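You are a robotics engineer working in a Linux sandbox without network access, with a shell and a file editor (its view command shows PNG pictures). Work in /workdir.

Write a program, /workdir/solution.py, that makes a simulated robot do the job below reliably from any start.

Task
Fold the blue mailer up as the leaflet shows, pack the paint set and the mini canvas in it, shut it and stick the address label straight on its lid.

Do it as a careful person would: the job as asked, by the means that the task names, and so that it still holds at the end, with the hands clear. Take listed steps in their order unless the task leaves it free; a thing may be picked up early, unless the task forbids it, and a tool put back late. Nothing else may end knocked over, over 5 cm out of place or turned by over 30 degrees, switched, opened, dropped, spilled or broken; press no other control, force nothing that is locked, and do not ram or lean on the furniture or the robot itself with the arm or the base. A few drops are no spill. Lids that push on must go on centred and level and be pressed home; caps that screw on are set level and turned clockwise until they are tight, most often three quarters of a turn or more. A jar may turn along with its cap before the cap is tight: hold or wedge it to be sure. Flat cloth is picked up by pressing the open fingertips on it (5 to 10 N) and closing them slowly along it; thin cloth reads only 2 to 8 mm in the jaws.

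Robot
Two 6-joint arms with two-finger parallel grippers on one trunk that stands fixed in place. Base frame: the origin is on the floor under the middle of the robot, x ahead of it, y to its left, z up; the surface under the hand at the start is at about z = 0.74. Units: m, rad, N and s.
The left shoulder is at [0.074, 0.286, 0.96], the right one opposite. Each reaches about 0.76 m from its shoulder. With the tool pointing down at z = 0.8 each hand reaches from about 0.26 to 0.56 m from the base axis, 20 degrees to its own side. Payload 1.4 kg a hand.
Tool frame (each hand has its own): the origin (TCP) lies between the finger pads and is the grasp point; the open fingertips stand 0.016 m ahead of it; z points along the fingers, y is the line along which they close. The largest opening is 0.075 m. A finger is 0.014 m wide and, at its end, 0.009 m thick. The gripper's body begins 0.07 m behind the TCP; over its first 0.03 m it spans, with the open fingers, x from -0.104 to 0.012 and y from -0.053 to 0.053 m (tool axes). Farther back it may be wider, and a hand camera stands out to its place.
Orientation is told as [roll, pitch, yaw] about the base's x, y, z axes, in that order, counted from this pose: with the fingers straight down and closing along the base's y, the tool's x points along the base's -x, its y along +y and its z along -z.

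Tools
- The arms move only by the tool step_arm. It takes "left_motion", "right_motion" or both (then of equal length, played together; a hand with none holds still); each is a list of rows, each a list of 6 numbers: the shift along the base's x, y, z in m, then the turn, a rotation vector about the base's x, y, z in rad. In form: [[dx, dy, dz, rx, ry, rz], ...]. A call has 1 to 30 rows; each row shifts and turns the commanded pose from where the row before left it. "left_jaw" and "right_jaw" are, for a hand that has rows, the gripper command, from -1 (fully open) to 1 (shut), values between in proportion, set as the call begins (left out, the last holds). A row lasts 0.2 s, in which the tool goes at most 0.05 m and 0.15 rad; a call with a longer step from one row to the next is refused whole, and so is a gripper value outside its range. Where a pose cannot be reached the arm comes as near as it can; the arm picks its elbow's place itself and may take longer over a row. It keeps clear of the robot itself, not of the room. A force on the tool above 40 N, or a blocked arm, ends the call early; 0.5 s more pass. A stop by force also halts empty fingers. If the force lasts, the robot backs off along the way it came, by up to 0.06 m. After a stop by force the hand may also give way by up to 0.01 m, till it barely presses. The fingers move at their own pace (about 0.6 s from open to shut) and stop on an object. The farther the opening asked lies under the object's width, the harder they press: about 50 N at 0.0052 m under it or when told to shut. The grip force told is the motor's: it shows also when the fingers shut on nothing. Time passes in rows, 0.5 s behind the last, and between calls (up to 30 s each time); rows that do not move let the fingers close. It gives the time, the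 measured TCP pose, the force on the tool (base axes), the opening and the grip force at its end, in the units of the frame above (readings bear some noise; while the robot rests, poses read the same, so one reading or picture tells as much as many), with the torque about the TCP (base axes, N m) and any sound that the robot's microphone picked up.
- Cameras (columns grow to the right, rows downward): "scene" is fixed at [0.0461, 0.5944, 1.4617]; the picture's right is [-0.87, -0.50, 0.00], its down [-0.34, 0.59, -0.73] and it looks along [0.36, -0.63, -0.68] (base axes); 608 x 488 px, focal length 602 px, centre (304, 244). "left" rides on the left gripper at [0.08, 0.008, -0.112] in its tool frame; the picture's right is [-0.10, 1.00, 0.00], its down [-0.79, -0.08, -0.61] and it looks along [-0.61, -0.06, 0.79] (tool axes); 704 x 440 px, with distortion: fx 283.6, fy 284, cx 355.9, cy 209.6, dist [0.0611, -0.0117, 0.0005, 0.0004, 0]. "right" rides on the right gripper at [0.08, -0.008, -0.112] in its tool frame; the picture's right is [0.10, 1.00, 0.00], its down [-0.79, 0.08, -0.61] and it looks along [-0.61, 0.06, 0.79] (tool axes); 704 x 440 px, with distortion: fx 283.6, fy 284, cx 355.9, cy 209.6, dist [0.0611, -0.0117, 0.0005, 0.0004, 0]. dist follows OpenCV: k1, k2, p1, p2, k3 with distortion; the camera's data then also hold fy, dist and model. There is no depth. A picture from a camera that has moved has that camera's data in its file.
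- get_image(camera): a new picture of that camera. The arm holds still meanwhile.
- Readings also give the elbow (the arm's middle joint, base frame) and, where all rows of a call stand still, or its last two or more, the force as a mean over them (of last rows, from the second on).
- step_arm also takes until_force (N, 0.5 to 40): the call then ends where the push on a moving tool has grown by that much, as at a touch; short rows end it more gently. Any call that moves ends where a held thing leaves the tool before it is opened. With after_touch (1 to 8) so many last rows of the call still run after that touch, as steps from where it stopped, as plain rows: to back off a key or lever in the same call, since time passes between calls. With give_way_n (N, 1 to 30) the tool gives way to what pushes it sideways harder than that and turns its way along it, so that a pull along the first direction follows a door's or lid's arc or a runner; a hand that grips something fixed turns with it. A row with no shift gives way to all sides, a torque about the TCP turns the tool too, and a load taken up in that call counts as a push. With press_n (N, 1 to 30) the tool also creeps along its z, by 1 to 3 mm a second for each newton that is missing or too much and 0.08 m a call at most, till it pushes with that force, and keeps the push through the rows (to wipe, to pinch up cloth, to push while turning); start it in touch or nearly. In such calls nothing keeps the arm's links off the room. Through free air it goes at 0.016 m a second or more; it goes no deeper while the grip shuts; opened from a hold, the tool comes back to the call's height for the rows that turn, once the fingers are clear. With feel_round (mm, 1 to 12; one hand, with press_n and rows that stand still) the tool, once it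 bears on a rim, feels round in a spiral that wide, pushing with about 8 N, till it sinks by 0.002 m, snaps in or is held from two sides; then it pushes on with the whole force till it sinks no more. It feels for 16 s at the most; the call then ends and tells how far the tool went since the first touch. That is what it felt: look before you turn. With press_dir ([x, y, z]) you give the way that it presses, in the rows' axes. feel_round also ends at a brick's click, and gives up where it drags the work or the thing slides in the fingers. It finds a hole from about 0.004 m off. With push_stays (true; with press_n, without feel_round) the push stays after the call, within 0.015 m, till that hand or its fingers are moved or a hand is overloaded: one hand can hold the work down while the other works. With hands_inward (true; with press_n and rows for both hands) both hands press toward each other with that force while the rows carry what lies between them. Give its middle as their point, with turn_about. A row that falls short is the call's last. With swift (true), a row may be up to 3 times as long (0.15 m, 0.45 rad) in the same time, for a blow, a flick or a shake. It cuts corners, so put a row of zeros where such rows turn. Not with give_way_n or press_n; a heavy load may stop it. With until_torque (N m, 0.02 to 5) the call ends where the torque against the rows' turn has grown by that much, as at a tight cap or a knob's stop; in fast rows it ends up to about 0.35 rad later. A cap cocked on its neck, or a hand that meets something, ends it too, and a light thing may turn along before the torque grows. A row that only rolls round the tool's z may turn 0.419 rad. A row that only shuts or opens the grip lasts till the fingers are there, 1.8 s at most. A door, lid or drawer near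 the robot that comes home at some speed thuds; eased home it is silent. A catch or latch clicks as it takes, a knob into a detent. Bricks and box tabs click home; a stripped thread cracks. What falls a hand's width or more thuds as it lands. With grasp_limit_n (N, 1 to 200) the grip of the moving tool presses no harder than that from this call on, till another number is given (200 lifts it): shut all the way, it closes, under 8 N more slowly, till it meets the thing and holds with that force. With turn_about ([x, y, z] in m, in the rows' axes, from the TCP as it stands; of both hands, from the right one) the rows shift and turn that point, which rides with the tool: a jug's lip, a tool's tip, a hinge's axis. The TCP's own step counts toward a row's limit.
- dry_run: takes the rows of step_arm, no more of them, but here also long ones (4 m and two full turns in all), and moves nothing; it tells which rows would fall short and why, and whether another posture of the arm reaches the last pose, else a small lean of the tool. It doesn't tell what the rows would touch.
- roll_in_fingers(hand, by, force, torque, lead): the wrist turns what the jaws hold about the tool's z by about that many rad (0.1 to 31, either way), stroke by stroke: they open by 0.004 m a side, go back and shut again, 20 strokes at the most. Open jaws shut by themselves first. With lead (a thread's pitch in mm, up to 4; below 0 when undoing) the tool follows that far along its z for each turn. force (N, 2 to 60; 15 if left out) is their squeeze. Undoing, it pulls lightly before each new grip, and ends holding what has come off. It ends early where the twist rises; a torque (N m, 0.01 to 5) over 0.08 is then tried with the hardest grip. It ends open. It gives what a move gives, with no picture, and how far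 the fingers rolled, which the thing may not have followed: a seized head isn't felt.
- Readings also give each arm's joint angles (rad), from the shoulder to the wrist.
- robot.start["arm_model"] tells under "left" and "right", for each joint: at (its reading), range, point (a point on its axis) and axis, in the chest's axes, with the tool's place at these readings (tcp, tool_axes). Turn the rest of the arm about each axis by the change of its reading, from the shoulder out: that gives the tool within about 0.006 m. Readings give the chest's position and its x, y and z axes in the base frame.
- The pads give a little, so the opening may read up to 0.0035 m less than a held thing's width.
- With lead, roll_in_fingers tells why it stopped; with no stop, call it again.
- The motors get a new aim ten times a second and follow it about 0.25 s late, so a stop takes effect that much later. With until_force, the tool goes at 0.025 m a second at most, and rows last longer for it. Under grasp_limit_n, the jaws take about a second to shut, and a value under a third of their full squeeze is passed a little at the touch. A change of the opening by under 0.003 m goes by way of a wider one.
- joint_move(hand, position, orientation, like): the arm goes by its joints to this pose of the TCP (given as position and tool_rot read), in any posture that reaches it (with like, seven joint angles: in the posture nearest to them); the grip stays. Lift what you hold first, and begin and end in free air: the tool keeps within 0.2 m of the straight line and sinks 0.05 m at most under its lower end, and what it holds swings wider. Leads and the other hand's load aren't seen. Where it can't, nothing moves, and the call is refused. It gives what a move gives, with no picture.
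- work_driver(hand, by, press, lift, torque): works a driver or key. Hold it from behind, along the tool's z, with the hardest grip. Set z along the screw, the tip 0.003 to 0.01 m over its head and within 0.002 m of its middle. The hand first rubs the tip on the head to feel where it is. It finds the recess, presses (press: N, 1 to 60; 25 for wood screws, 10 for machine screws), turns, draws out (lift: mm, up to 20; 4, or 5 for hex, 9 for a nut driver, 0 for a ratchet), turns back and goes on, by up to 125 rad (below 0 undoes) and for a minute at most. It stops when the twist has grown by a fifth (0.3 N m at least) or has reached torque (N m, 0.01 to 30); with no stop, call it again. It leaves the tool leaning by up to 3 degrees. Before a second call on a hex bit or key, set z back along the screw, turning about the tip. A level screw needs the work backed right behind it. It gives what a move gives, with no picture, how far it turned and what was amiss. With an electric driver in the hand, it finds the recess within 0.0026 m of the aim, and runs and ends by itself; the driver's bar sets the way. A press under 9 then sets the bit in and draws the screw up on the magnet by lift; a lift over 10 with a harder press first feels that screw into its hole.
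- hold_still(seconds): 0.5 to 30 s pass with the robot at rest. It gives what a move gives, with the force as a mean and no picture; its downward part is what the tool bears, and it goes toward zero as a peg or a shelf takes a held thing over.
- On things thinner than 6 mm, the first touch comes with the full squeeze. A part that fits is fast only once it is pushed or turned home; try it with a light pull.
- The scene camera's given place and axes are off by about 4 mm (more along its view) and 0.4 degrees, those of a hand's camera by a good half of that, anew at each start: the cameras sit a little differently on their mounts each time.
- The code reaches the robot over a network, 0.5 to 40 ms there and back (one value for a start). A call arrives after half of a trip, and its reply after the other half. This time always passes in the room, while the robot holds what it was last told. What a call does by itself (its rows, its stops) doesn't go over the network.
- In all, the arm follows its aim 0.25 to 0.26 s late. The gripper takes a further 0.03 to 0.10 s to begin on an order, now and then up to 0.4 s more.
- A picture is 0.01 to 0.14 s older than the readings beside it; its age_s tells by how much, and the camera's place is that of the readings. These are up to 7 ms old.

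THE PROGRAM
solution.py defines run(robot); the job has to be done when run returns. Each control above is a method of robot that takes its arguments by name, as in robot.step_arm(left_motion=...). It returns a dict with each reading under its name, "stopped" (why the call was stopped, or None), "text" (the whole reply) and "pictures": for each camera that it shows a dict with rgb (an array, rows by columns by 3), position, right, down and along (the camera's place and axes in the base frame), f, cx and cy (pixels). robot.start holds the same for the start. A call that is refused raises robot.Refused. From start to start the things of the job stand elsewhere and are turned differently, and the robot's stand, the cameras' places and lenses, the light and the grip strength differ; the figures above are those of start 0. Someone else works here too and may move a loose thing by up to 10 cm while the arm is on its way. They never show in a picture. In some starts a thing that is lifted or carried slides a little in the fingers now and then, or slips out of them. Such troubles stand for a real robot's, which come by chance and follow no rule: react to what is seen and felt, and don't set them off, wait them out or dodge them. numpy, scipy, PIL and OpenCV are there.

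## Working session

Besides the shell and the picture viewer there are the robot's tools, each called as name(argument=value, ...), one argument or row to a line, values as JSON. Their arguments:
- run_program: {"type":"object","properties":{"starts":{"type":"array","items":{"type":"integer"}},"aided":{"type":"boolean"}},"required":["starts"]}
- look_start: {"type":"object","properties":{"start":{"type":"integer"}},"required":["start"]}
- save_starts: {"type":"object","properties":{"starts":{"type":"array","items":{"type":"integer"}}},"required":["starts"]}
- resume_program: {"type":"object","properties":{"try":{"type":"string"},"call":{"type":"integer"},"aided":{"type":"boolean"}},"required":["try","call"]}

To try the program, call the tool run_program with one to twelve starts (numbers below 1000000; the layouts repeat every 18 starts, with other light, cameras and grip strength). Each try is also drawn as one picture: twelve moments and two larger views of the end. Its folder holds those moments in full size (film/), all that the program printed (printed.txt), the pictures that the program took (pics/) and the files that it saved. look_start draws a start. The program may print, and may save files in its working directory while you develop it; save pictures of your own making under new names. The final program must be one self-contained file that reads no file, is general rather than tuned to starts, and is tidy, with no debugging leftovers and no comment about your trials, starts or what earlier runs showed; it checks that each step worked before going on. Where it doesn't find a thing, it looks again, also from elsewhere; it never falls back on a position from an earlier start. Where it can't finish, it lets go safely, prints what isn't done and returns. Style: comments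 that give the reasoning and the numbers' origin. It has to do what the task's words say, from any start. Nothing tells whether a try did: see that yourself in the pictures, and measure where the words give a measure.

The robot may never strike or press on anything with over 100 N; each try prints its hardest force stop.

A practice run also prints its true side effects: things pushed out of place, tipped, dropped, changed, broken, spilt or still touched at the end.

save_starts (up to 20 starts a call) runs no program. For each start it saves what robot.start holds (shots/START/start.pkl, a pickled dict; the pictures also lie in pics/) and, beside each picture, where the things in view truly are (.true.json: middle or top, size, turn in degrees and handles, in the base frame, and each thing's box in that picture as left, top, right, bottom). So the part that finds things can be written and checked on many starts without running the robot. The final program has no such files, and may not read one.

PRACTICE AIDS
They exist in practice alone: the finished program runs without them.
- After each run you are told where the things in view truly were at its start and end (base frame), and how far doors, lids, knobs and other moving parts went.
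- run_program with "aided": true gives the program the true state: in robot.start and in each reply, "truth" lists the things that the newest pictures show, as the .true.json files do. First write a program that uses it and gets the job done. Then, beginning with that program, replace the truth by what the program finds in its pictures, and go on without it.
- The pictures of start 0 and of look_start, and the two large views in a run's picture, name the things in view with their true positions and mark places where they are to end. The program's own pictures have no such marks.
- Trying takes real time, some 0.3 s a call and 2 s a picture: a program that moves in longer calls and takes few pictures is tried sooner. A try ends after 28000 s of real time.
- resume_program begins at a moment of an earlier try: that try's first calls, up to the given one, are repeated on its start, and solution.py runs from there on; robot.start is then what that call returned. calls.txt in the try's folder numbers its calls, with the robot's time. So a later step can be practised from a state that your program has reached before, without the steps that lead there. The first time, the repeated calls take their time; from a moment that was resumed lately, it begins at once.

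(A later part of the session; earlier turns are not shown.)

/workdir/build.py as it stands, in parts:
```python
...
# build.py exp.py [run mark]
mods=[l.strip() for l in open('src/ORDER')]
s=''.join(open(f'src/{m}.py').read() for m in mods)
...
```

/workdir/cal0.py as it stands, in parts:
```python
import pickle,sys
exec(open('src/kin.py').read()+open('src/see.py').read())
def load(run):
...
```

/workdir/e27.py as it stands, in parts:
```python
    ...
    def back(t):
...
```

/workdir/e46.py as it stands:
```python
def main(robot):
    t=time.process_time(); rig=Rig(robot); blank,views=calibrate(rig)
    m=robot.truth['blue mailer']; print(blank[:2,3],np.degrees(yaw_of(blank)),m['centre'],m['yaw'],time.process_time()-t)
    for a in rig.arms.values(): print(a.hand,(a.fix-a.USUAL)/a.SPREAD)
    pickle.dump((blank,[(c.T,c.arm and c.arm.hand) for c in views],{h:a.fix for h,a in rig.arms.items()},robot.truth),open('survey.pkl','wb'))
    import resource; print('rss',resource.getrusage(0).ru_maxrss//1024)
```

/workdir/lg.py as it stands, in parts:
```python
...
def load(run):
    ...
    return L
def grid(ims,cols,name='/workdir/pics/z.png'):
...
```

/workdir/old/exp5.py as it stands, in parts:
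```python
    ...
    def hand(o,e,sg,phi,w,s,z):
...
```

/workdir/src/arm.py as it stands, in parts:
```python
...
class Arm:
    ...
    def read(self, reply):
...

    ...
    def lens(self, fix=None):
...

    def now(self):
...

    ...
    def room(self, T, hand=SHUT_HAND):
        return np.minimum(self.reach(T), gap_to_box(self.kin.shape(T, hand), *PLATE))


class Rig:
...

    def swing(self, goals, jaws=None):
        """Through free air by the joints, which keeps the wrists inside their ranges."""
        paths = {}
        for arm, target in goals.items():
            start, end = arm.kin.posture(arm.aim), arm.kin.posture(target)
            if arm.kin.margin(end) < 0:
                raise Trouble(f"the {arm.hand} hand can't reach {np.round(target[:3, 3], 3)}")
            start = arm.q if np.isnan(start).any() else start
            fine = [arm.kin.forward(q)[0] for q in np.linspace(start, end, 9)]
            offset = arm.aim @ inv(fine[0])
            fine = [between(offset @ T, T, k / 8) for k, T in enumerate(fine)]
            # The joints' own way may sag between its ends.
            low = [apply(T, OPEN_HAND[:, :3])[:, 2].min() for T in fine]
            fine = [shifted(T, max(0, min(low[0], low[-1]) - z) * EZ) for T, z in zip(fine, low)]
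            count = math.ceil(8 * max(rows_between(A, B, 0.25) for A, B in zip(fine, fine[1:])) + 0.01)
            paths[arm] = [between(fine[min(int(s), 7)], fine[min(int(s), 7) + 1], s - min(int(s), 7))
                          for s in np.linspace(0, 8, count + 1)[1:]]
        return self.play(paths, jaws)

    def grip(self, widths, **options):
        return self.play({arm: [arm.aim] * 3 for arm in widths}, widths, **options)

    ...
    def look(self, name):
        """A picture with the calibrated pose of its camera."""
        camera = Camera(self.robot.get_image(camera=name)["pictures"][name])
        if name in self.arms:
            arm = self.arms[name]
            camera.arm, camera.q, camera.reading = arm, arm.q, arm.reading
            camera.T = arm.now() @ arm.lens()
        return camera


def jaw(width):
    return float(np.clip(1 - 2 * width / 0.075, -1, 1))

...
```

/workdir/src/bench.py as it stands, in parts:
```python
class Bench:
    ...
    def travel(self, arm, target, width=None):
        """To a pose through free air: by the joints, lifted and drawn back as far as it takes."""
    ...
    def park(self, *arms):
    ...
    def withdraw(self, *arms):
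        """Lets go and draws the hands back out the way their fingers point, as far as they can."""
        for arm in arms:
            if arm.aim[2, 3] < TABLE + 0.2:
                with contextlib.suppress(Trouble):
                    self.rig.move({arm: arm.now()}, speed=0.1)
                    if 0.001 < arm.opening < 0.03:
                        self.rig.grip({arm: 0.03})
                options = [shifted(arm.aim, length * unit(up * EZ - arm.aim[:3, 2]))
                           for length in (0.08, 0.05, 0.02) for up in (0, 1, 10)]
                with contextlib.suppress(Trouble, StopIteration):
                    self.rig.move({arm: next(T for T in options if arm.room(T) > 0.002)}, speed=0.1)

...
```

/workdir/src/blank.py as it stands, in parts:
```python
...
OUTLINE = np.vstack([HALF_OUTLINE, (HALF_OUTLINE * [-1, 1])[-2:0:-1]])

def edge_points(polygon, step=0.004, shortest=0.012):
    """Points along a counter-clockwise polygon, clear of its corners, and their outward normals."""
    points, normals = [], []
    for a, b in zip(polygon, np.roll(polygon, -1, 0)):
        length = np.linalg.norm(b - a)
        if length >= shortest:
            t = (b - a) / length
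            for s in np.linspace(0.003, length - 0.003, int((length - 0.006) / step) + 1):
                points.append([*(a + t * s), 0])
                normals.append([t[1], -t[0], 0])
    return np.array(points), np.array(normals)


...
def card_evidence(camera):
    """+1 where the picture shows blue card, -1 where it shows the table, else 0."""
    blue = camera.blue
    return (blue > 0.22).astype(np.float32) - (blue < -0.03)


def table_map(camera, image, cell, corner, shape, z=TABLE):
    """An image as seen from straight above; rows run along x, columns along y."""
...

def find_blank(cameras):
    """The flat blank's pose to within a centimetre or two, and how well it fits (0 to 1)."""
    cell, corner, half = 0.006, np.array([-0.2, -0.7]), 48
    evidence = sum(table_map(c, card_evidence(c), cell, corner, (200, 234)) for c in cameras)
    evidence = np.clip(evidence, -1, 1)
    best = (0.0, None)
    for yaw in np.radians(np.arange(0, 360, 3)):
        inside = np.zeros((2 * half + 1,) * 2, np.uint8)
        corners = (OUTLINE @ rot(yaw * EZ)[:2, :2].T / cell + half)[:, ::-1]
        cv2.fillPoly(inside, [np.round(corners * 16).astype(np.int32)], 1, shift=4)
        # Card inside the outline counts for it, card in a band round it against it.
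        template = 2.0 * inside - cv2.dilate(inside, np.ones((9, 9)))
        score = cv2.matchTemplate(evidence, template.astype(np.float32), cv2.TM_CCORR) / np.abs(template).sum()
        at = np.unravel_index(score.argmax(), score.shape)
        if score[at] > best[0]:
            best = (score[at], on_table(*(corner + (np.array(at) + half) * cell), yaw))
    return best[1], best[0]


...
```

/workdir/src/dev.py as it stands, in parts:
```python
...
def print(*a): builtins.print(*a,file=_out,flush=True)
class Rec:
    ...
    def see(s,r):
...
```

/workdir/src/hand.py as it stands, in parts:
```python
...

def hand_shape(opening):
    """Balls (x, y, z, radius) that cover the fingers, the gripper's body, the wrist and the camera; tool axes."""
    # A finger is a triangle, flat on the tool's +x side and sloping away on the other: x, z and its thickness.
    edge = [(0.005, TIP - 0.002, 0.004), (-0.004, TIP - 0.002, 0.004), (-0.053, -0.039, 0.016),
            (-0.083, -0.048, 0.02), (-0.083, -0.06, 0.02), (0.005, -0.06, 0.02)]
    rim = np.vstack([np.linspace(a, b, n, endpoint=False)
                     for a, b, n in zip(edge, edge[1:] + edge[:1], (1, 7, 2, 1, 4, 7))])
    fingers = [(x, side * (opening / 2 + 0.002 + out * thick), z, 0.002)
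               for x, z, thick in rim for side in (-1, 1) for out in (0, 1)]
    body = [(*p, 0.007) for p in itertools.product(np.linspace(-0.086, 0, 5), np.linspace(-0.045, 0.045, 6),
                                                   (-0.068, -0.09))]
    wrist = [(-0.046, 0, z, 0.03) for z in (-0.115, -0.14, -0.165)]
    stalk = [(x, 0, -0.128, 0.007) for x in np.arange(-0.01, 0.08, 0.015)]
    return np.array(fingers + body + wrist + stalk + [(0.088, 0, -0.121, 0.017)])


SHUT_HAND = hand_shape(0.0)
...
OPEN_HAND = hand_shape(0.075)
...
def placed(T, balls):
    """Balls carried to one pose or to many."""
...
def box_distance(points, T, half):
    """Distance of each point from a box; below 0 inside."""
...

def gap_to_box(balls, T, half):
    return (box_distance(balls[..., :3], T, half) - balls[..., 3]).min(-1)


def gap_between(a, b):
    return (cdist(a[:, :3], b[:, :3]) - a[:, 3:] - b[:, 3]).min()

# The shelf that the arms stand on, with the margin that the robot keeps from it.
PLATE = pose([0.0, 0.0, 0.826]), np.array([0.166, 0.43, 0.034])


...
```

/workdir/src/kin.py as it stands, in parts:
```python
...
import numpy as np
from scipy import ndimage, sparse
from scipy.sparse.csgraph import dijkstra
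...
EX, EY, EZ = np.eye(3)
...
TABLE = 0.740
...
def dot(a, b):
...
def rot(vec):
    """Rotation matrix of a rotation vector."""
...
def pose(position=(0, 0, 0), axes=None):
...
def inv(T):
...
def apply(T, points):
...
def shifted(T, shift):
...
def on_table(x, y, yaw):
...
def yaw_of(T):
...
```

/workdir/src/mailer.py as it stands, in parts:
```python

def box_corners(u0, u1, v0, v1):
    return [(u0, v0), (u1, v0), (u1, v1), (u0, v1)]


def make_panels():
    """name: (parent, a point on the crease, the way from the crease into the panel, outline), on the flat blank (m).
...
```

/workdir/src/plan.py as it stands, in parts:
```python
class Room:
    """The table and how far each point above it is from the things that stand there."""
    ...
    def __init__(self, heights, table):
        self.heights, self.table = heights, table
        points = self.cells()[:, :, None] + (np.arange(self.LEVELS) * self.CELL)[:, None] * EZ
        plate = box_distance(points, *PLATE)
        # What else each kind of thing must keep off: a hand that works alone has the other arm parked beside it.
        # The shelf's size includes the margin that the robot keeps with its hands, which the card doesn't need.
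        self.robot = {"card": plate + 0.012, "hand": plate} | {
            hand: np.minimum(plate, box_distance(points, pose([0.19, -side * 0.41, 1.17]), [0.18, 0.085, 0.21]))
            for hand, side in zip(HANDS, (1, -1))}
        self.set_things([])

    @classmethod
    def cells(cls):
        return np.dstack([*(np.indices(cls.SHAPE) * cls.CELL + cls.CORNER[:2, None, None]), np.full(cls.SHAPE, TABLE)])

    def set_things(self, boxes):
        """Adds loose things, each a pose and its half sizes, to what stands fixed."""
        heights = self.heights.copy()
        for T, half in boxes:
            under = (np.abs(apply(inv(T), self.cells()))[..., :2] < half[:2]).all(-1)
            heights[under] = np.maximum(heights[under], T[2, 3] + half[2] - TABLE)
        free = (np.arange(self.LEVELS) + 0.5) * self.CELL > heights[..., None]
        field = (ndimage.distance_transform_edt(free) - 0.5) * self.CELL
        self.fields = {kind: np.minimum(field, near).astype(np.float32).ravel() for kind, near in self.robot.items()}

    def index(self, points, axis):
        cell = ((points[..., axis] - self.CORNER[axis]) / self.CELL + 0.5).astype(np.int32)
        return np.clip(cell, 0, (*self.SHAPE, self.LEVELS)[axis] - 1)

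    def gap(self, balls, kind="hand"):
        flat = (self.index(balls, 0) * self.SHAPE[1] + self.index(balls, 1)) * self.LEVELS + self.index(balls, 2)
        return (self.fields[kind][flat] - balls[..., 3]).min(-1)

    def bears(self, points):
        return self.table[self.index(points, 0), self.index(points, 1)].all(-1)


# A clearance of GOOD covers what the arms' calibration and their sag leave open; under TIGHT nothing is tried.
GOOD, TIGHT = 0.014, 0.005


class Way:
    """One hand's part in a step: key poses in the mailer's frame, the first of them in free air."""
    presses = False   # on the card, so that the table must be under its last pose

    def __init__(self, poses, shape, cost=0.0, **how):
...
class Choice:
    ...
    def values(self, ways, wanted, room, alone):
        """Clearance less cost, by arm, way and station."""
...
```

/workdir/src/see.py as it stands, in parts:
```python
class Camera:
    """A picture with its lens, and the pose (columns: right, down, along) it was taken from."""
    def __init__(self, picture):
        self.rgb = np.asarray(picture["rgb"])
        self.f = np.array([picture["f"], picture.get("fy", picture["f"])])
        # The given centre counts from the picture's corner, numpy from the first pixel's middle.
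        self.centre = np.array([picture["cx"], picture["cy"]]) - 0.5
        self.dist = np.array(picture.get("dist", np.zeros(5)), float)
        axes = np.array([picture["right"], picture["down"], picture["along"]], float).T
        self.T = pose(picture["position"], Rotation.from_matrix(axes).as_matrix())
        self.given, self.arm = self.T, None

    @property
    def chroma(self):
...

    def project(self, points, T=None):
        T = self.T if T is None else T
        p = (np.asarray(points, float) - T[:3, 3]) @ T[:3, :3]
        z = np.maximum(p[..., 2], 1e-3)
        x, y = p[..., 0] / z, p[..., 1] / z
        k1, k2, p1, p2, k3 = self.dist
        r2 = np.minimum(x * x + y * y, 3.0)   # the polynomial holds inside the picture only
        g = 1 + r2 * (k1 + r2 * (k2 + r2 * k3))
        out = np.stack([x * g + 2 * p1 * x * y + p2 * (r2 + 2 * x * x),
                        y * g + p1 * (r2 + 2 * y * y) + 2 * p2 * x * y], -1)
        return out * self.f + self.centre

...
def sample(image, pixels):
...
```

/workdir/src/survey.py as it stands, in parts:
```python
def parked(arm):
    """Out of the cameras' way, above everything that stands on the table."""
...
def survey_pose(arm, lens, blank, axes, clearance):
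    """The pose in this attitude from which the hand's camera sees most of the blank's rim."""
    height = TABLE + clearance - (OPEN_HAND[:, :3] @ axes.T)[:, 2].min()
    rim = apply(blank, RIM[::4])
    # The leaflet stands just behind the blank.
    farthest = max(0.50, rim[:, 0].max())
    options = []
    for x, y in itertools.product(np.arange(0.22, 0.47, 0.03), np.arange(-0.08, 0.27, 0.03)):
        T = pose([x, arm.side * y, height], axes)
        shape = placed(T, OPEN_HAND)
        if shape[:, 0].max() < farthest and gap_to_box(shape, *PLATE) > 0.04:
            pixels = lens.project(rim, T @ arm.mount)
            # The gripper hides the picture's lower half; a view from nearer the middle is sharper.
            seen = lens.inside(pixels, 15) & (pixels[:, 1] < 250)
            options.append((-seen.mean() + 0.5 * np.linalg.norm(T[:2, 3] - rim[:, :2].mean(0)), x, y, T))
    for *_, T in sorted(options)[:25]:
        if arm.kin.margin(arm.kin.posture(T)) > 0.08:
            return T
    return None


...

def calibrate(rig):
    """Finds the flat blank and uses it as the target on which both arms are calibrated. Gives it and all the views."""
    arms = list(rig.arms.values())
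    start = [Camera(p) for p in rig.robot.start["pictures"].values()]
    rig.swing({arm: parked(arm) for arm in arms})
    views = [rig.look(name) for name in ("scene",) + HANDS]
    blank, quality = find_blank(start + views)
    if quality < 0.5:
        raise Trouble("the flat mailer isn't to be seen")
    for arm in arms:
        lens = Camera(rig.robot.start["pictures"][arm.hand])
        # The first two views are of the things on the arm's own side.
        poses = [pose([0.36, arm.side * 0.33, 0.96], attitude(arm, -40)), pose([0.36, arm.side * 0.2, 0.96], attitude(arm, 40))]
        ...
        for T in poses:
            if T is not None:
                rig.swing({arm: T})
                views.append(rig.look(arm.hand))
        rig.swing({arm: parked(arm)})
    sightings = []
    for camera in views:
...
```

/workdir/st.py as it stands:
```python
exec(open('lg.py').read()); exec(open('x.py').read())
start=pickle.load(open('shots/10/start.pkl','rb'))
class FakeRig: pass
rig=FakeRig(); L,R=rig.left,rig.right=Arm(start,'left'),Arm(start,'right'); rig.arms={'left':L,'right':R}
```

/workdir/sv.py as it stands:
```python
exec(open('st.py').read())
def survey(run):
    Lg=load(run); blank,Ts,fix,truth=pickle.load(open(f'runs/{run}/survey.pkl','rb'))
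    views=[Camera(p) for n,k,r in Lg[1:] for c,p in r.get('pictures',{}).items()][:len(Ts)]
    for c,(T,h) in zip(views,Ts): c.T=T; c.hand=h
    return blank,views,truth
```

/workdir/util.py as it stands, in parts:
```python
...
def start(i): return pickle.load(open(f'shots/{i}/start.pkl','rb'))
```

View /workdir/pics/z.png

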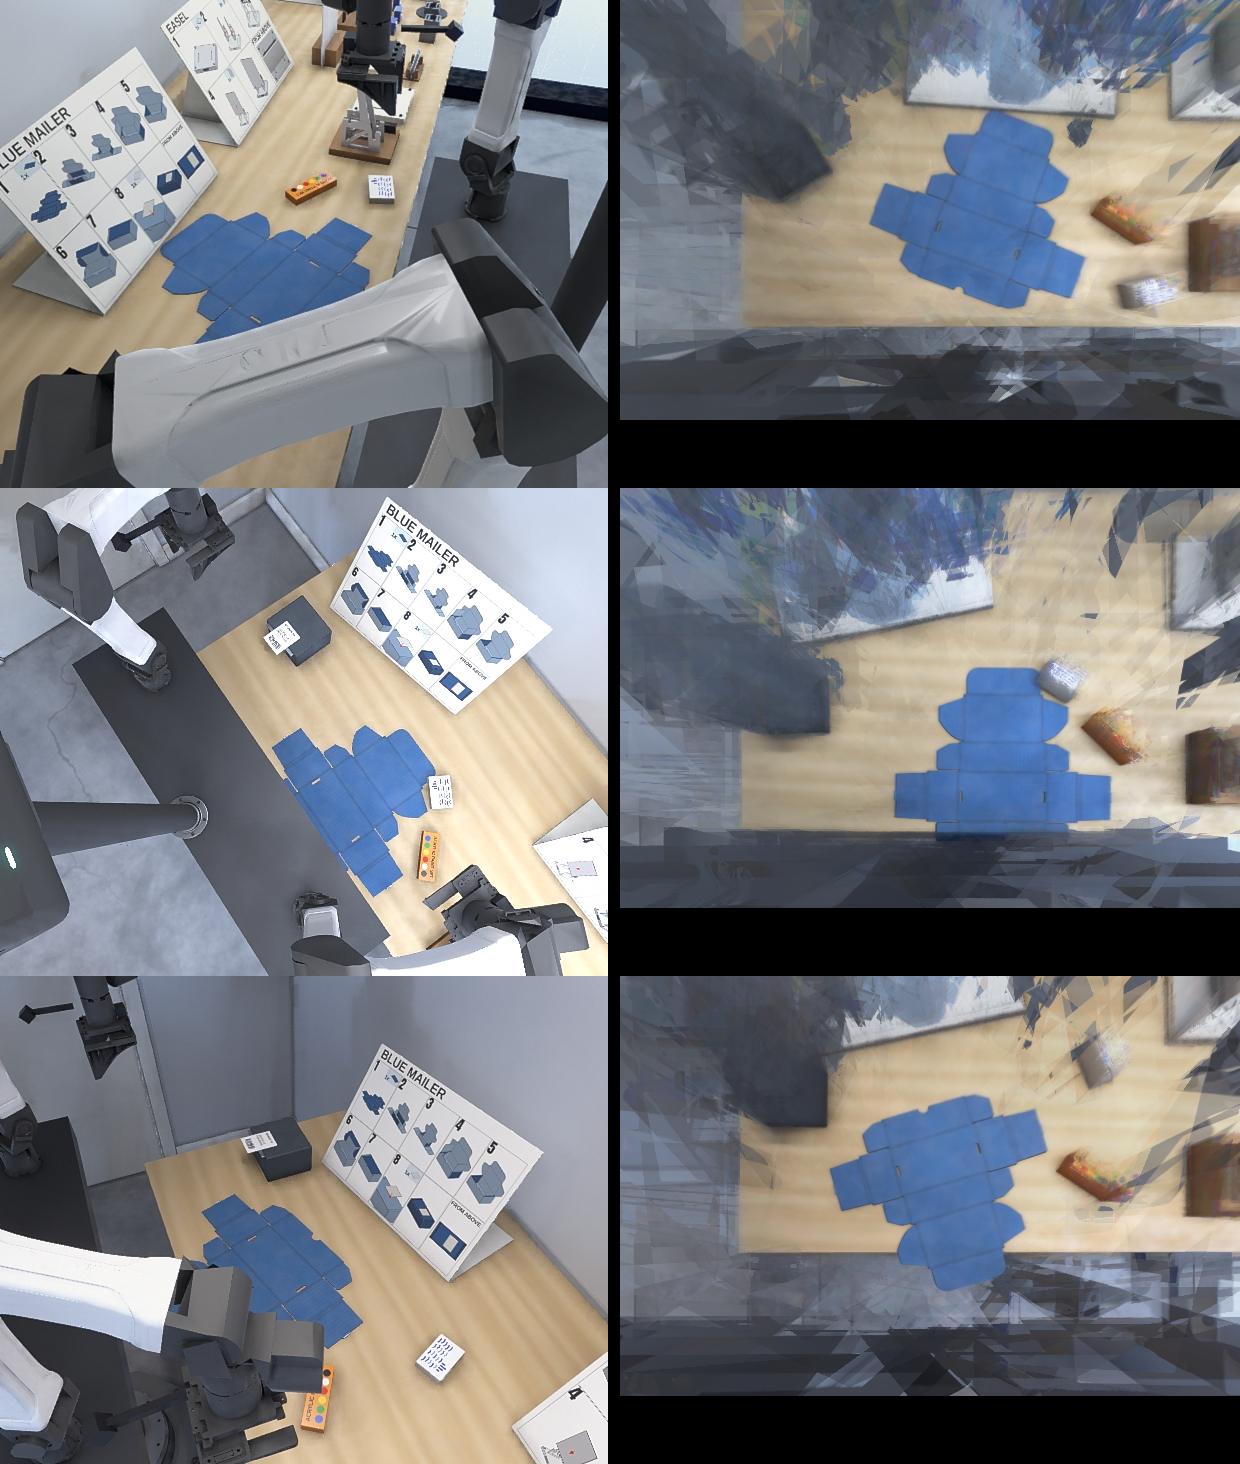

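```bash
cd /workdir; cat > r2.py <<'E'
exec(open('lg.py').read()); import json
def pts(t,z,sh=0.8):
    c=t.get('centre'); T=on_table(c[0],c[1],np.radians(t['yaw'])); s=t['size']
    g=np.array([(a*s[0]/2*sh,b*s[1]/2*sh,z) for a in np.linspace(-1,1,15) for b in np.linspace(-1,1,9)]); return apply(T,g)
for k in range(18):
    st=pickle.load(open(f'shots/{k}/start.pkl','rb'))
    for name,p in st['pictures'].items():
        c=Camera(p); f=glob.glob(f'shots/{k}/pics/*{name}.true.json')[0]; tr=json.load(open(f)); tr=tr if isinstance(tr,list) else tr['things']; tr={t['name']:t for t in tr}
        b=c.blue; w=b<-0.05; tb=np.median(b[w]); out=f'{k} {name:5} table {np.median(c.rgb[w],0)} {tb:.2f} [{np.percentile(b[w],5):.2f} {np.percentile(b[w],90):.2f}]'
        if name=='scene':
          for n,z in (('paint set',0.018),('mini canvas',0.017),('address label',0.075),('label feeder',0.075)):
            if n in tr:
                px=c.project(pts(tr[n],z)); out+=f' | {n[-5:]} {np.median(sample(c.rgb,px),0)} {np.percentile(sample(b,px),[25,50])}'
        if name!='left': print(out)
E
python3 r2.py
```

```text
0 scene table [184. 166. 142.] -0.12 [-0.15 -0.10] | t set [59. 62. 69.] [-0.16  0.06] | anvas [47. 48. 53.] [0.07 0.07] | label [247. 250. 253.] [0.   0.01]
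0 right table [197. 183. 158.] -0.09 [-0.17 -0.06]
1 scene table [198. 173. 142.] -0.15 [-0.18 -0.12] | t set [230. 165.  93.] [-0.45 -0.39] | anvas [54. 55. 59.] [0.02 0.04] | label [212. 213. 221.] [0.01 0.02]
1 right table [220. 198. 168.] -0.12 [-0.21 -0.09]
2 scene table [158. 142. 116.] -0.14 [-0.16 -0.10] | t set [75. 68. 62.] [-0.2   0.03] | anvas [54. 57. 60.] [0.03 0.04] | label [207. 211. 212.] [0.01 0.01]
2 right table [196. 179. 151.] -0.12 [-0.19 -0.09]
3 scene table [195. 165. 134.] -0.17 [-0.22 -0.13] | t set [231. 161.  84.] [-0.48 -0.45] | anvas [130. 124. 127.] [-0.    0.02] | label [208. 208. 218.] [0.   0.02]
3 right table [205. 187. 158.] -0.12 [-0.21 -0.09]
4 scene table [174. 154. 127.] -0.14 [-0.18 -0.11] | t set [190. 133.  66.] [-0.5  -0.44] | anvas [209. 214. 223.] [0.02 0.05] | label [132. 132. 139.] [0.01 0.02]
4 right table [197. 179. 152.] -0.12 [-0.21 -0.09]
5 scene table [144. 135. 116.] -0.10 [-0.13 -0.07] | t set [163. 138. 103.] [-0.23 -0.14] | anvas [83. 87. 94.] [0.05 0.06] | label [60. 63. 70.] [0.06 0.07]
5 right table [239. 220. 189.] -0.10 [-0.20 -0.07]
6 scene table [164. 145. 122.] -0.12 [-0.15 -0.09] | t set [254. 254. 254.] [0. 0.] | anvas [255. 255. 255.] [0. 0.] | label [85. 89. 97.] [0.05 0.06]
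6 right table [211. 195. 172.] -0.10 [-0.18 -0.07]
7 scene table [193. 174. 146.] -0.12 [-0.16 -0.09] | t set [219. 163.  89.] [-0.46 -0.41] | anvas [239. 237. 247.] [0.01 0.02] | label [228. 232. 238.] [0.02 0.02] | eeder [75. 82. 93.] [0.09 0.1 ]
7 right table [194. 176. 151.] -0.12 [-0.20 -0.09]
8 scene table [201. 181. 154.] -0.12 [-0.15 -0.08] | t set [50. 53. 62.] [0.06 0.08] | anvas [113. 115. 129.] [0.04 0.06] | label [242. 243. 245.] [0.   0.01]
8 right table [230. 209. 179.] -0.12 [-0.22 -0.09]
9 scene table [210. 192. 167.] -0.11 [-0.14 -0.08] | t set [224. 173. 124.] [-0.32 -0.28] | anvas [251. 252. 252.] [0. 0.] | label [219. 224. 235.] [0.03 0.03]
9 right table [209. 192. 170.] -0.09 [-0.18 -0.07]
10 scene table [170. 152. 130.] -0.12 [-0.15 -0.09] | t set [227. 168.  98.] [-0.44 -0.39] | anvas [103. 109. 121.] [0.06 0.07] | label [230. 233. 243.] [0.02 0.02]
10 right table [214. 189. 161.] -0.14 [-0.21 -0.11]
11 scene table [228. 208. 175.] -0.12 [-0.15 -0.08] | t set [68. 70. 76.] [0.05 0.06] | anvas [253. 254. 254.] [0. 0.] | label [251. 253. 255.] [0. 0.]
11 right table [202. 188. 164.] -0.09 [-0.18 -0.07]
12 scene table [193. 167. 132.] -0.17 [-0.19 -0.15] | t set [230. 160.  95.] [-0.42 -0.38] | anvas [242. 241. 244.] [0.   0.02] | label [182. 183. 188.] [0.01 0.02]
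12 right table [211. 195. 165.] -0.11 [-0.20 -0.08]
13 scene table [181. 167. 142.] -0.11 [-0.13 -0.09] | t set [197. 136.  66.] [-0.5  -0.46] | anvas [224. 232. 240.] [0.04 0.05] | label [150. 159. 172.] [0.06 0.06] | eeder [48. 56. 66.] [0.12 0.13]
13 right table [220. 198. 170.] -0.12 [-0.20 -0.09]
14 scene table [145. 131. 106.] -0.14 [-0.17 -0.11] | t set [183. 137.  76.] [-0.43 -0.27] | anvas [82. 84. 97.] [0.05 0.08] | label [211. 215. 216.] [0.01 0.01]
14 right table [185. 166. 133.] -0.15 [-0.21 -0.12]
15 scene table [209. 188. 161.] -0.11 [-0.14 -0.08] | t set [251. 234. 221.] [-0.06 -0.01] | anvas [156. 160. 176.] [0.04 0.06] | label [254. 254. 255.] [0. 0.]
15 right table [238. 201. 166.] -0.17 [-0.21 -0.11]
16 scene table [193. 171. 137.] -0.16 [-0.19 -0.12] | t set [234. 180. 109.] [-0.38 -0.35] | anvas [235. 235. 242.] [0.01 0.03] | label [227. 229. 233.] [0.01 0.01] | eeder [83. 88. 96.] [0.05 0.06]
16 right table [228. 208. 171.] -0.13 [-0.23 -0.10]
17 scene table [217. 195. 164.] -0.13 [-0.17 -0.10] | t set [246. 179. 119.] [-0.37 -0.24] | anvas [251. 253. 254.] [0.   0.01] | label [197. 201. 208.] [0.03 0.03]
17 right table [209. 189. 158.] -0.13 [-0.21 -0.10]
```

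```bash
cd /workdir; cat > r3.py <<'E'
exec(open('sv.py').read())
blank,views,truth=survey('073_start11')
ims=[]
for k in (1,3,4,19,20,24):
    c=views[k]; im=c.rgb.copy(); arm=rig.arms[c.hand]
    for b in OPEN_HAND[:len(OPEN_HAND)-11]:
        T=arm.lens(); p=c.project(b[:3],T); d=(b[:3]-T[:3,3])@T[:3,2]
        if d>0.02 and k in (1,19): cv2.circle(im,tuple(p.astype(int).tolist()),int(284*b[3]/d),(255,0,0),1)
    ims.append(im)
grid(ims,2)
E
python3 r3.py
```

```text
(no output)
```

View /workdir/pics/z.png

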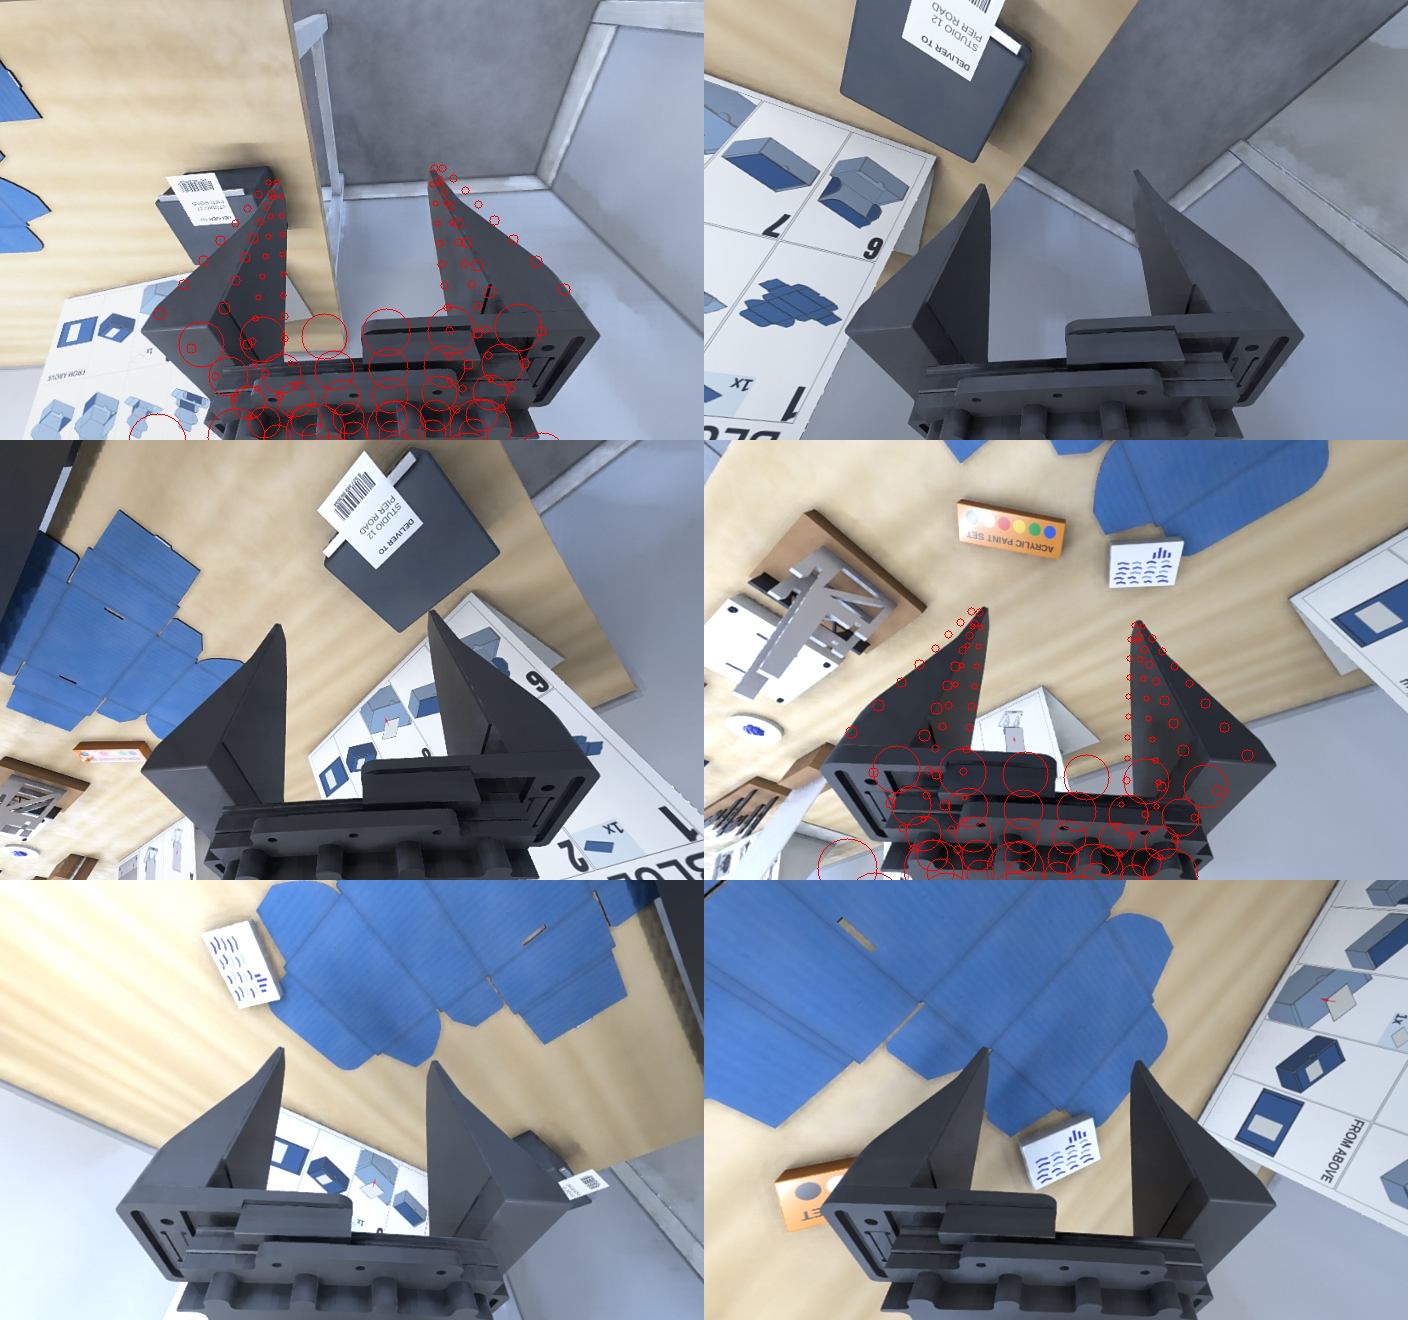

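```bash
cd /workdir; python3 - <<'E'
import re
def sub(f,a,b,n=1):
    s=open(f).read(); assert a in s,(f,a); open(f,'w').write(s.replace(a,b) if n==0 else s.replace(a,b,n))
sub('src/kin.py','from scipy import ndimage, sparse','from scipy import ndimage, optimize, sparse')
sub('src/see.py','''        self.given, self.arm = self.T, None
''','''        self.given, self.arm = self.T, None
        self.hidden = np.zeros(self.rgb.shape[:2], np.uint8)
''')
sub('src/see.py','''    def project(self''','''    def shows(self, colour):
        """1 where the picture has a colour, else 0. The limits lie between what the things show in any light."""
        blue, light = self.blue, self.rgb.max(-1)
        mask = {"card": lambda: blue > 0.22,
                "wood": lambda: (blue < -0.045) & (blue > -0.28) & (light > 85),
                "orange": lambda: (blue < -0.28) & (light > 110),
                "white": lambda: (blue > -0.035) & (blue < 0.2) & (light > 135),
                "dark": lambda: (blue > -0.035) & (blue < 0.22) & (light < 125)}[colour]()
        return (mask & (self.hidden == 0)).astype(np.float32)

    def hide(self, balls):
        """Marks what lies behind the hull of some balls."""
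        depth = (balls[:, :3] - self.T[:3, 3]) @ self.T[:3, 2]
        balls = balls[depth > 0.02]
        if len(balls):
            ring = np.array([(math.cos(a), math.sin(a), 0) for a in np.arange(8) * np.pi / 4]) @ self.T[:3, :3].T
            pixels = self.project(balls[:, None, :3] + (balls[:, None, 3:] + 0.002) * ring).reshape(-1, 2)
            cv2.fillConvexPoly(self.hidden, cv2.convexHull(pixels.astype(np.int32)), 1)

    def project(self''')
sub('src/hand.py','''def hand_shape(opening):
    """Balls (x, y, z, radius) that cover the fingers, the gripper's body, the wrist and the camera; tool axes."""
''','''def hand_parts(opening):
    """Balls (x, y, z, radius) that cover each finger, the gripper's body, the wrist and the camera; tool axes."""
''')
sub('src/hand.py','''    fingers = [(x, side * (opening / 2 + 0.002 + out * thick), z, 0.002)
               for x, z, thick in rim for side in (-1, 1) for out in (0, 1)]
''','''    rim = np.vstack([rim, [(-0.01, -0.012, 0.009), (-0.012, -0.034, 0.014), (-0.028, -0.034, 0.014)]])
    fingers = [[(x, side * (opening / 2 + 0.002 + out * thick), z, 0.002) for x, z, thick in rim for out in (0, 1)]
               for side in (-1, 1)]
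''')
sub('src/hand.py','''    return np.array(fingers + body + wrist + stalk + [(0.088, 0, -0.121, 0.017)])
''','''    return [np.array(part) for part in fingers + [body, wrist, stalk + [(0.088, 0, -0.121, 0.017)]]]


def hand_shape(opening):
    return np.vstack(hand_parts(opening))
''')
sub('src/hand.py','''def gap_to_box(balls, T, half):
    return (box_distance(balls[..., :3], T, half) - balls[..., 3]).min(-1)


''','')
sub('src/hand.py','''# The shelf that the arms stand on, with the margin that the robot keeps from it.
PLATE = pose([0.0, 0.0, 0.826]), np.array([0.166, 0.43, 0.034])
''','''def trunk_distance(points):
    """From the shelf that the arms stand on and from their shoulders, less the margin that the robot keeps."""
    shelf = box_distance(points, pose([0.0, 0.0, 0.826]), np.array([0.166, 0.43, 0.034]))
    x, y, z = np.moveaxis(points, -1, 0)
    return np.minimum(shelf, np.sqrt((x - 0.06) ** 2 + (np.abs(y) - 0.3) ** 2 + (z - np.clip(z, 0.86, 1.0)) ** 2) - 0.07)


def trunk_gap(balls):
    return (trunk_distance(balls[..., :3]) - balls[..., 3]).min(-1)
''')
sub('src/arm.py','gap_to_box(self.kin.shape(T, hand), *PLATE)','trunk_gap(self.kin.shape(T, hand))')
sub('src/arm.py','''            camera.T = arm.now() @ arm.lens()
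''','''            camera.T = arm.now() @ arm.lens()
        for arm in self.arms.values():
            parts = [placed(arm.now(), part) for part in hand_parts(arm.opening)]
            for part in parts[:3] if arm is camera.arm else parts + [arm.kin.shape(arm.now(), SHUT_HAND)[-6:]]:
                camera.hide(part)
''')
s=open('src/arm.py').read(); a=s.index('    def swing('); b=s.index('    def grip('); open('src/arm.py','w').write(s[:a]+s[b:])
sub('src/survey.py','gap_to_box(shape, *PLATE) > 0.04','trunk_gap(shape) > 0.04')
sub('src/plan.py','plate = box_distance(points, *PLATE)','plate = trunk_distance(points)')
sub('src/plan.py','''    @classmethod
    def cells''','''    @classmethod
    def unseen(cls):
        """The room before it is mapped: the table's loose things are up to 0.08 m high, leaflets stand at its back."""
        x = cls.cells()[..., 0]
        return cls(np.clip(3 * (x - 0.48), 0.08, 0.35), x > 0)

    @classmethod
    def mapped(cls, views, blank, boxes):
        """From pictures of the table with the flat blank and some known loose things on it."""
        cells = cls.cells()
        wood = [camera.shows("wood") for camera in views]
        count = lambda images, z=0.0: sum(table_map(camera, image, cls.CELL, cls.CORNER[:2], cls.SHAPE, TABLE + z)
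                                          for camera, image in zip(views, images))
        seen, in_view = count(wood), count([np.float32(camera.hidden == 0) for camera in views])
        bare = ndimage.binary_opening(seen > np.maximum(0.9, 0.2 * in_view), np.ones((3, 3)))
        # The table is square to the robot; its front and its left end are where most of the wood stops.
        rows, columns = np.flatnonzero(bare.sum(1) > 25), np.flatnonzero(bare.sum(0) > 15)
        table = np.zeros(cls.SHAPE, bool)
        table[rows[0] + 1:, :columns[-1]] = True
        flat = apply(inv(blank), cells)
        known = bare | ~table | np.array([[cv2.pointPolygonTest(OUTLINE.astype(np.float32), p[:2], True) > -0.012
                                           for p in row] for row in flat])
        for T, half in boxes:
            known |= (np.abs(apply(inv(T), cells))[..., :2] < half[:2] + 0.012 + half[2]).all(-1)
        known = ~ndimage.binary_opening(~known, np.ones((3, 3)), border_value=1)
        # Where no table shows past a thing, it is a leaflet, which leans back by 1 in 3.
        behind = cells[..., 0] - np.maximum.accumulate(np.where(known, cells[..., 0], 0), 0)
        heights = np.where(known, 0, np.minimum(0.01 + 3 * behind, 0.4))
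        for z in np.arange(0.22, 0.01, -0.02):
            heights[~known & (count(wood, z) > 0.9)] = z
        return cls(heights, table)

    @classmethod
    def cells''')
s=open('src/ORDER').read().replace('blank\n','blank\nthings\n'); open('src/ORDER','w').write(s)
sub('src/blank.py','''    blue = camera.blue
    return (blue > 0.22).astype(np.float32) - (blue < -0.03)''','''    return camera.shows("card") - camera.shows("wood")''')
sub('src/blank.py','''def find_blank(cameras):
    """The flat blank's pose to within a centimetre or two, and how well it fits (0 to 1)."""
    cell, corner, half = 0.006, np.array([-0.2, -0.7]), 48
    evidence = sum(table_map(c, card_evidence(c), cell, corner, (200, 234)) for c in cameras)
    evidence = np.clip(evidence, -1, 1)
    best = (0.0, None)
    for yaw in np.radians(np.arange(0, 360, 3)):
        inside = np.zeros((2 * half + 1,) * 2, np.uint8)
        corners = (OUTLINE @ rot(yaw * EZ)[:2, :2].T / cell + half)[:, ::-1]
        cv2.fillPoly(inside, [np.round(corners * 16).astype(np.int32)], 1, shift=4)
        # Card inside the outline counts for it, card in a band round it against it.
        template = 2.0 * inside - cv2.dilate(inside, np.ones((9, 9)))
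        score = cv2.matchTemplate(evidence, template.astype(np.float32), cv2.TM_CCORR) / np.abs(template).sum()
        at = np.unravel_index(score.argmax(), score.shape)
        if score[at] > best[0]:
            best = (score[at], on_table(*(corner + (np.array(at) + half) * cell), yaw))
    return best[1], best[0]
''','''def match_outlines(layers, cell, corner, band, turn):
    """The place on the table where some outlines best fit their maps of evidence, and how well (0 to 1)."""
    half = math.ceil(max(np.linalg.norm(outline, axis=1).max() for outline, _ in layers) / cell) + band
    best = (0.0, None)
    for yaw in np.radians(np.arange(0, 360, turn)):
        score = 0
        for outline, evidence in layers:
            inside = np.zeros((2 * half + 1,) * 2, np.uint8)
            corners = (outline @ rot(yaw * EZ)[:2, :2].T / cell + half)[:, ::-1]
            cv2.fillPoly(inside, [np.round(corners * 16).astype(np.int32)], 1, shift=4)
            # Evidence inside the outline counts for it, evidence in a band round it against it.
            template = np.float32(2.0 * inside - cv2.dilate(inside, np.ones((2 * band + 1,) * 2)))
            score = score + cv2.filter2D(np.float32(evidence), -1, template / np.abs(template).sum() / len(layers),
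                                         borderType=cv2.BORDER_CONSTANT)
        at = np.unravel_index(score.argmax(), score.shape)
        if score[at] > best[0]:
            best = (score[at], on_table(*(corner + np.array(at) * cell), yaw))
    return best[1], best[0]


def find_blank(cameras):
    """The flat blank's pose to within a centimetre or two, and how well it fits."""
    cell, corner = 0.006, np.array([-0.1, -0.6])
    evidence = sum(table_map(c, card_evidence(c), cell, corner, (160, 200)) for c in cameras)
    return match_outlines([(OUTLINE, np.clip(evidence, -1, 1))], cell, corner, 4, 3)
''')
sub('src/mailer.py','''def box_corners(u0, u1, v0, v1):
    return [(u0, v0), (u1, v0), (u1, v1), (u0, v1)]


''','')
sub('src/blank.py','''def edge_points(''','''def box_corners(u0, u1, v0, v1):
    return [(u0, v0), (u1, v0), (u1, v1), (u0, v1)]


def edge_points(''')
sub('src/survey.py','''def calibrate(rig):
    """Finds the flat blank and uses it as the target on which both arms are calibrated. Gives it and all the views."""
    arms = list(rig.arms.values())
    start = [Camera(p) for p in rig.robot.start["pictures"].values()]
    rig.swing({arm: parked(arm) for arm in arms})
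''','''def calibrate(bench):
    """Finds the flat blank and uses it as the target on which both arms are calibrated. Gives it and all the views."""
    rig, arms = bench.rig, bench.arms
    start = [Camera(p) for p in rig.robot.start["pictures"].values()]
    bench.park()
''')
sub('src/survey.py','''                rig.swing({arm: T})
                views.append(rig.look(arm.hand))
        rig.swing({arm: parked(arm)})
''','''                with contextlib.suppress(Trouble):
                    bench.travel(arm, T)
                    views.append(rig.look(arm.hand))
        bench.park(arm)
''')
E
cat > src/things.py <<'E'


class Thing:
    """A loose thing, known by the colour and the size (m) of its top."""

    def __init__(self, name, colour, length, width, height, thickness=None):
        self.name, self.colour, self.height = name, colour, height
        self.half = np.array([length, width, height if thickness is None else thickness]) / 2
        self.outline = np.array(box_corners(-1, 1, -1, 1)) * self.half[:2]
        self.T = None   # on the table under its middle

    def box(self):
        return shifted(self.T, self.height / 2 * EZ), self.half

    def layers(self):
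        return [(self.outline, self.colour)]

    def find(self, cameras, within=None):
        """Looks for it all over the table, or within some distance of where it was. Gives how well it fits (0 to 1)."""
        cell, corner, shape = 0.004, np.array([0.1, -0.66]), (170, 290)
        if within:
            corner, shape = self.T[:2, 3] - within - 0.1, (round(2 * (within + 0.1) / cell),) * 2
        layers = []
        for outline, colour in self.layers():
            votes = np.array([table_map(c, c.shows(colour) - c.shows("wood") - 0.5 * c.shows("card")
                                        - self.layers()[1:].__len__() * c.shows("dark" if colour == "white" else "white"),
                                        cell, corner, shape, TABLE + self.height) for c in cameras])
            layers.append((outline, votes.sum(0) / np.maximum(np.abs(votes).sum(0), 0.8)))
        T, quality = match_outlines(layers, cell, corner, 3, 6)
        if quality > 0.35:
            self.T = self.refined(cameras, T)
        return quality

    def refined(self, cameras, T):
        """The pose near T at which its rim best parts its colour from the others."""
        rim, normals = edge_points(self.outline, 0.003)
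        near = sorted(cameras, key=lambda c: -c.shows(self.colour).size * 0 + np.linalg.norm(c.T[:3, 3] - T[:3, 3]))
        views = []
        for camera in near:
            # Where a side is turned to the camera, its lower edge is the rim.
            facing = dot(apply(inv(T), camera.T[:3, 3]) - rim, normals) > 0
            points = rim + (self.height - 2 * self.half[2] * facing)[:, None] * EZ
            pixels = camera.project(apply(T, points))
            seen = camera.inside(pixels) & (sample(camera.hidden, pixels) == 0)
            if seen.mean() > 0.6 and len(views) < 6:
                views.append((camera, cv2.GaussianBlur(camera.shows(self.colour), (0, 0), 1), points[seen], normals[seen]))

        def misfit(x, depths):
            P = T @ pose([x[0], x[1], 0], rot(x[2] * 25 * EZ))
            return sum((np.sign(depths) @ sample(image, camera.project(apply(P, points + depths[:, None, None] * out)))).sum()
                       for camera, image, points, out in views)

        x = np.zeros(3)
        for reach in (0.006, 0.002):
            x = optimize.minimize(misfit, x, (np.linspace(-reach, reach, 6),), "Nelder-Mead", options={
                "initial_simplex": x + reach * np.eye(4, 3), "xatol": 1e-4, "fatol": 1.0}).x
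        return T @ pose([x[0], x[1], 0], rot(x[2] * 25 * EZ))


class Label(Thing):
    """The label, which sticks out over the front edge of its dark feeder; its y runs toward the feeder."""
    FEEDER = 0.0475, np.array([0.06, 0.059, 0.0375])   # how far behind the label's middle, and its half sizes

    def box(self):
        return self.T @ pose([0, self.FEEDER[0], self.height / 2]), self.FEEDER[1]

    def layers(self):
        behind, (x, y, _) = self.FEEDER
        top = box_corners(-x, x, behind - y, behind + y)
        notch = self.outline[[0, 3, 2, 1]].clip([-1, behind - y], 1)
        return [(self.outline, "white"), (np.vstack([top[:1], notch, top[1:]]), "dark")]
E
cat > r4.py <<'E'
exec(open('sv.py').read())
ims=[]
for run in sys.argv[1:]:
    blank,views,truth=survey(run)
    for c in views:
        if c.hand:
            a=rig.arms[c.hand]
            for part in hand_parts(0.075)[:3]: c.hide(placed(c.T@inv(a.lens()),part))
    things=[Thing('paint set','orange',0.11,0.038,0.018),Thing('mini canvas','white',0.076,0.051,0.017),Label('address label','white',0.054,0.07,0.075,0)]
    m=truth['blue mailer']; B=on_table(*m['centre'][:2],np.radians(m['yaw'])); B=B if B[:3,0]@blank[:3,0]>0 else B@pose(axes=rot(np.pi*EZ)); G=blank@inv(B)
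    for t in things:
        t0=time.time(); q=t.find(views); tr=truth[t.name]; d=inv(G@on_table(*tr['centre'][:2],np.radians(tr['yaw'])))@t.T
        print(run,t.name,round(q,2),d[:2,3]*1000,round(np.degrees(yaw_of(d)),1),round(time.time()-t0,1))
    t0=time.time(); room=Room.mapped(views,blank,[t.box() for t in things]); print(time.time()-t0)
    M=np.array([table_map(c,c.rgb.astype(np.float32),Room.CELL,Room.CORNER[:2],Room.SHAPE) for c in views]); M[(M.sum(-1)==0)]=np.nan
    h=cv2.applyColorMap(np.uint8(room.heights/0.4*255),cv2.COLORMAP_JET)[...,::-1].copy(); h[room.heights==0]=200; h[~room.table]=90
    ims+=[cv2.resize(x[::-1,::-1],None,fx=2.5,fy=2.5,interpolation=0) for x in (np.nan_to_num(np.nanmedian(M,0)).astype(np.uint8),h)]
grid(ims,2)
E
python3 r4.py 073_start2 073_start5 073_start11 073_start12 2>&1 | grep -v Warn
```

```text
073_start2 paint set 0.5 [ 1.99 16.21] -0.8 2.2
073_start2 mini canvas 0.77 [2.65 1.28] 179.4 2.2
073_start2 address label 0.53 [-2.29 -0.56] -0.1 3.2
2.8184893131256104
Traceback (most recent call last):
  File "/workdir/r4.py", line 12, in <module>
    t0=time.time(); q=t.find(views); tr=truth[t.name]; d=inv(G@on_table(*tr['centre'][:2],np.radians(tr['yaw'])))@t.T
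                                                         ~~~~~~~~~~~~~~~~~~~~~~~~~~~~~~~~~~~~~~~~~~~~~~~~~~~~~~~~^~~~
ValueError: matmul: Input operand 1 does not have enough dimensions (has 0, gufunc core with signature (n?,k),(k,m?)->(n?,m?) requires 1)
```

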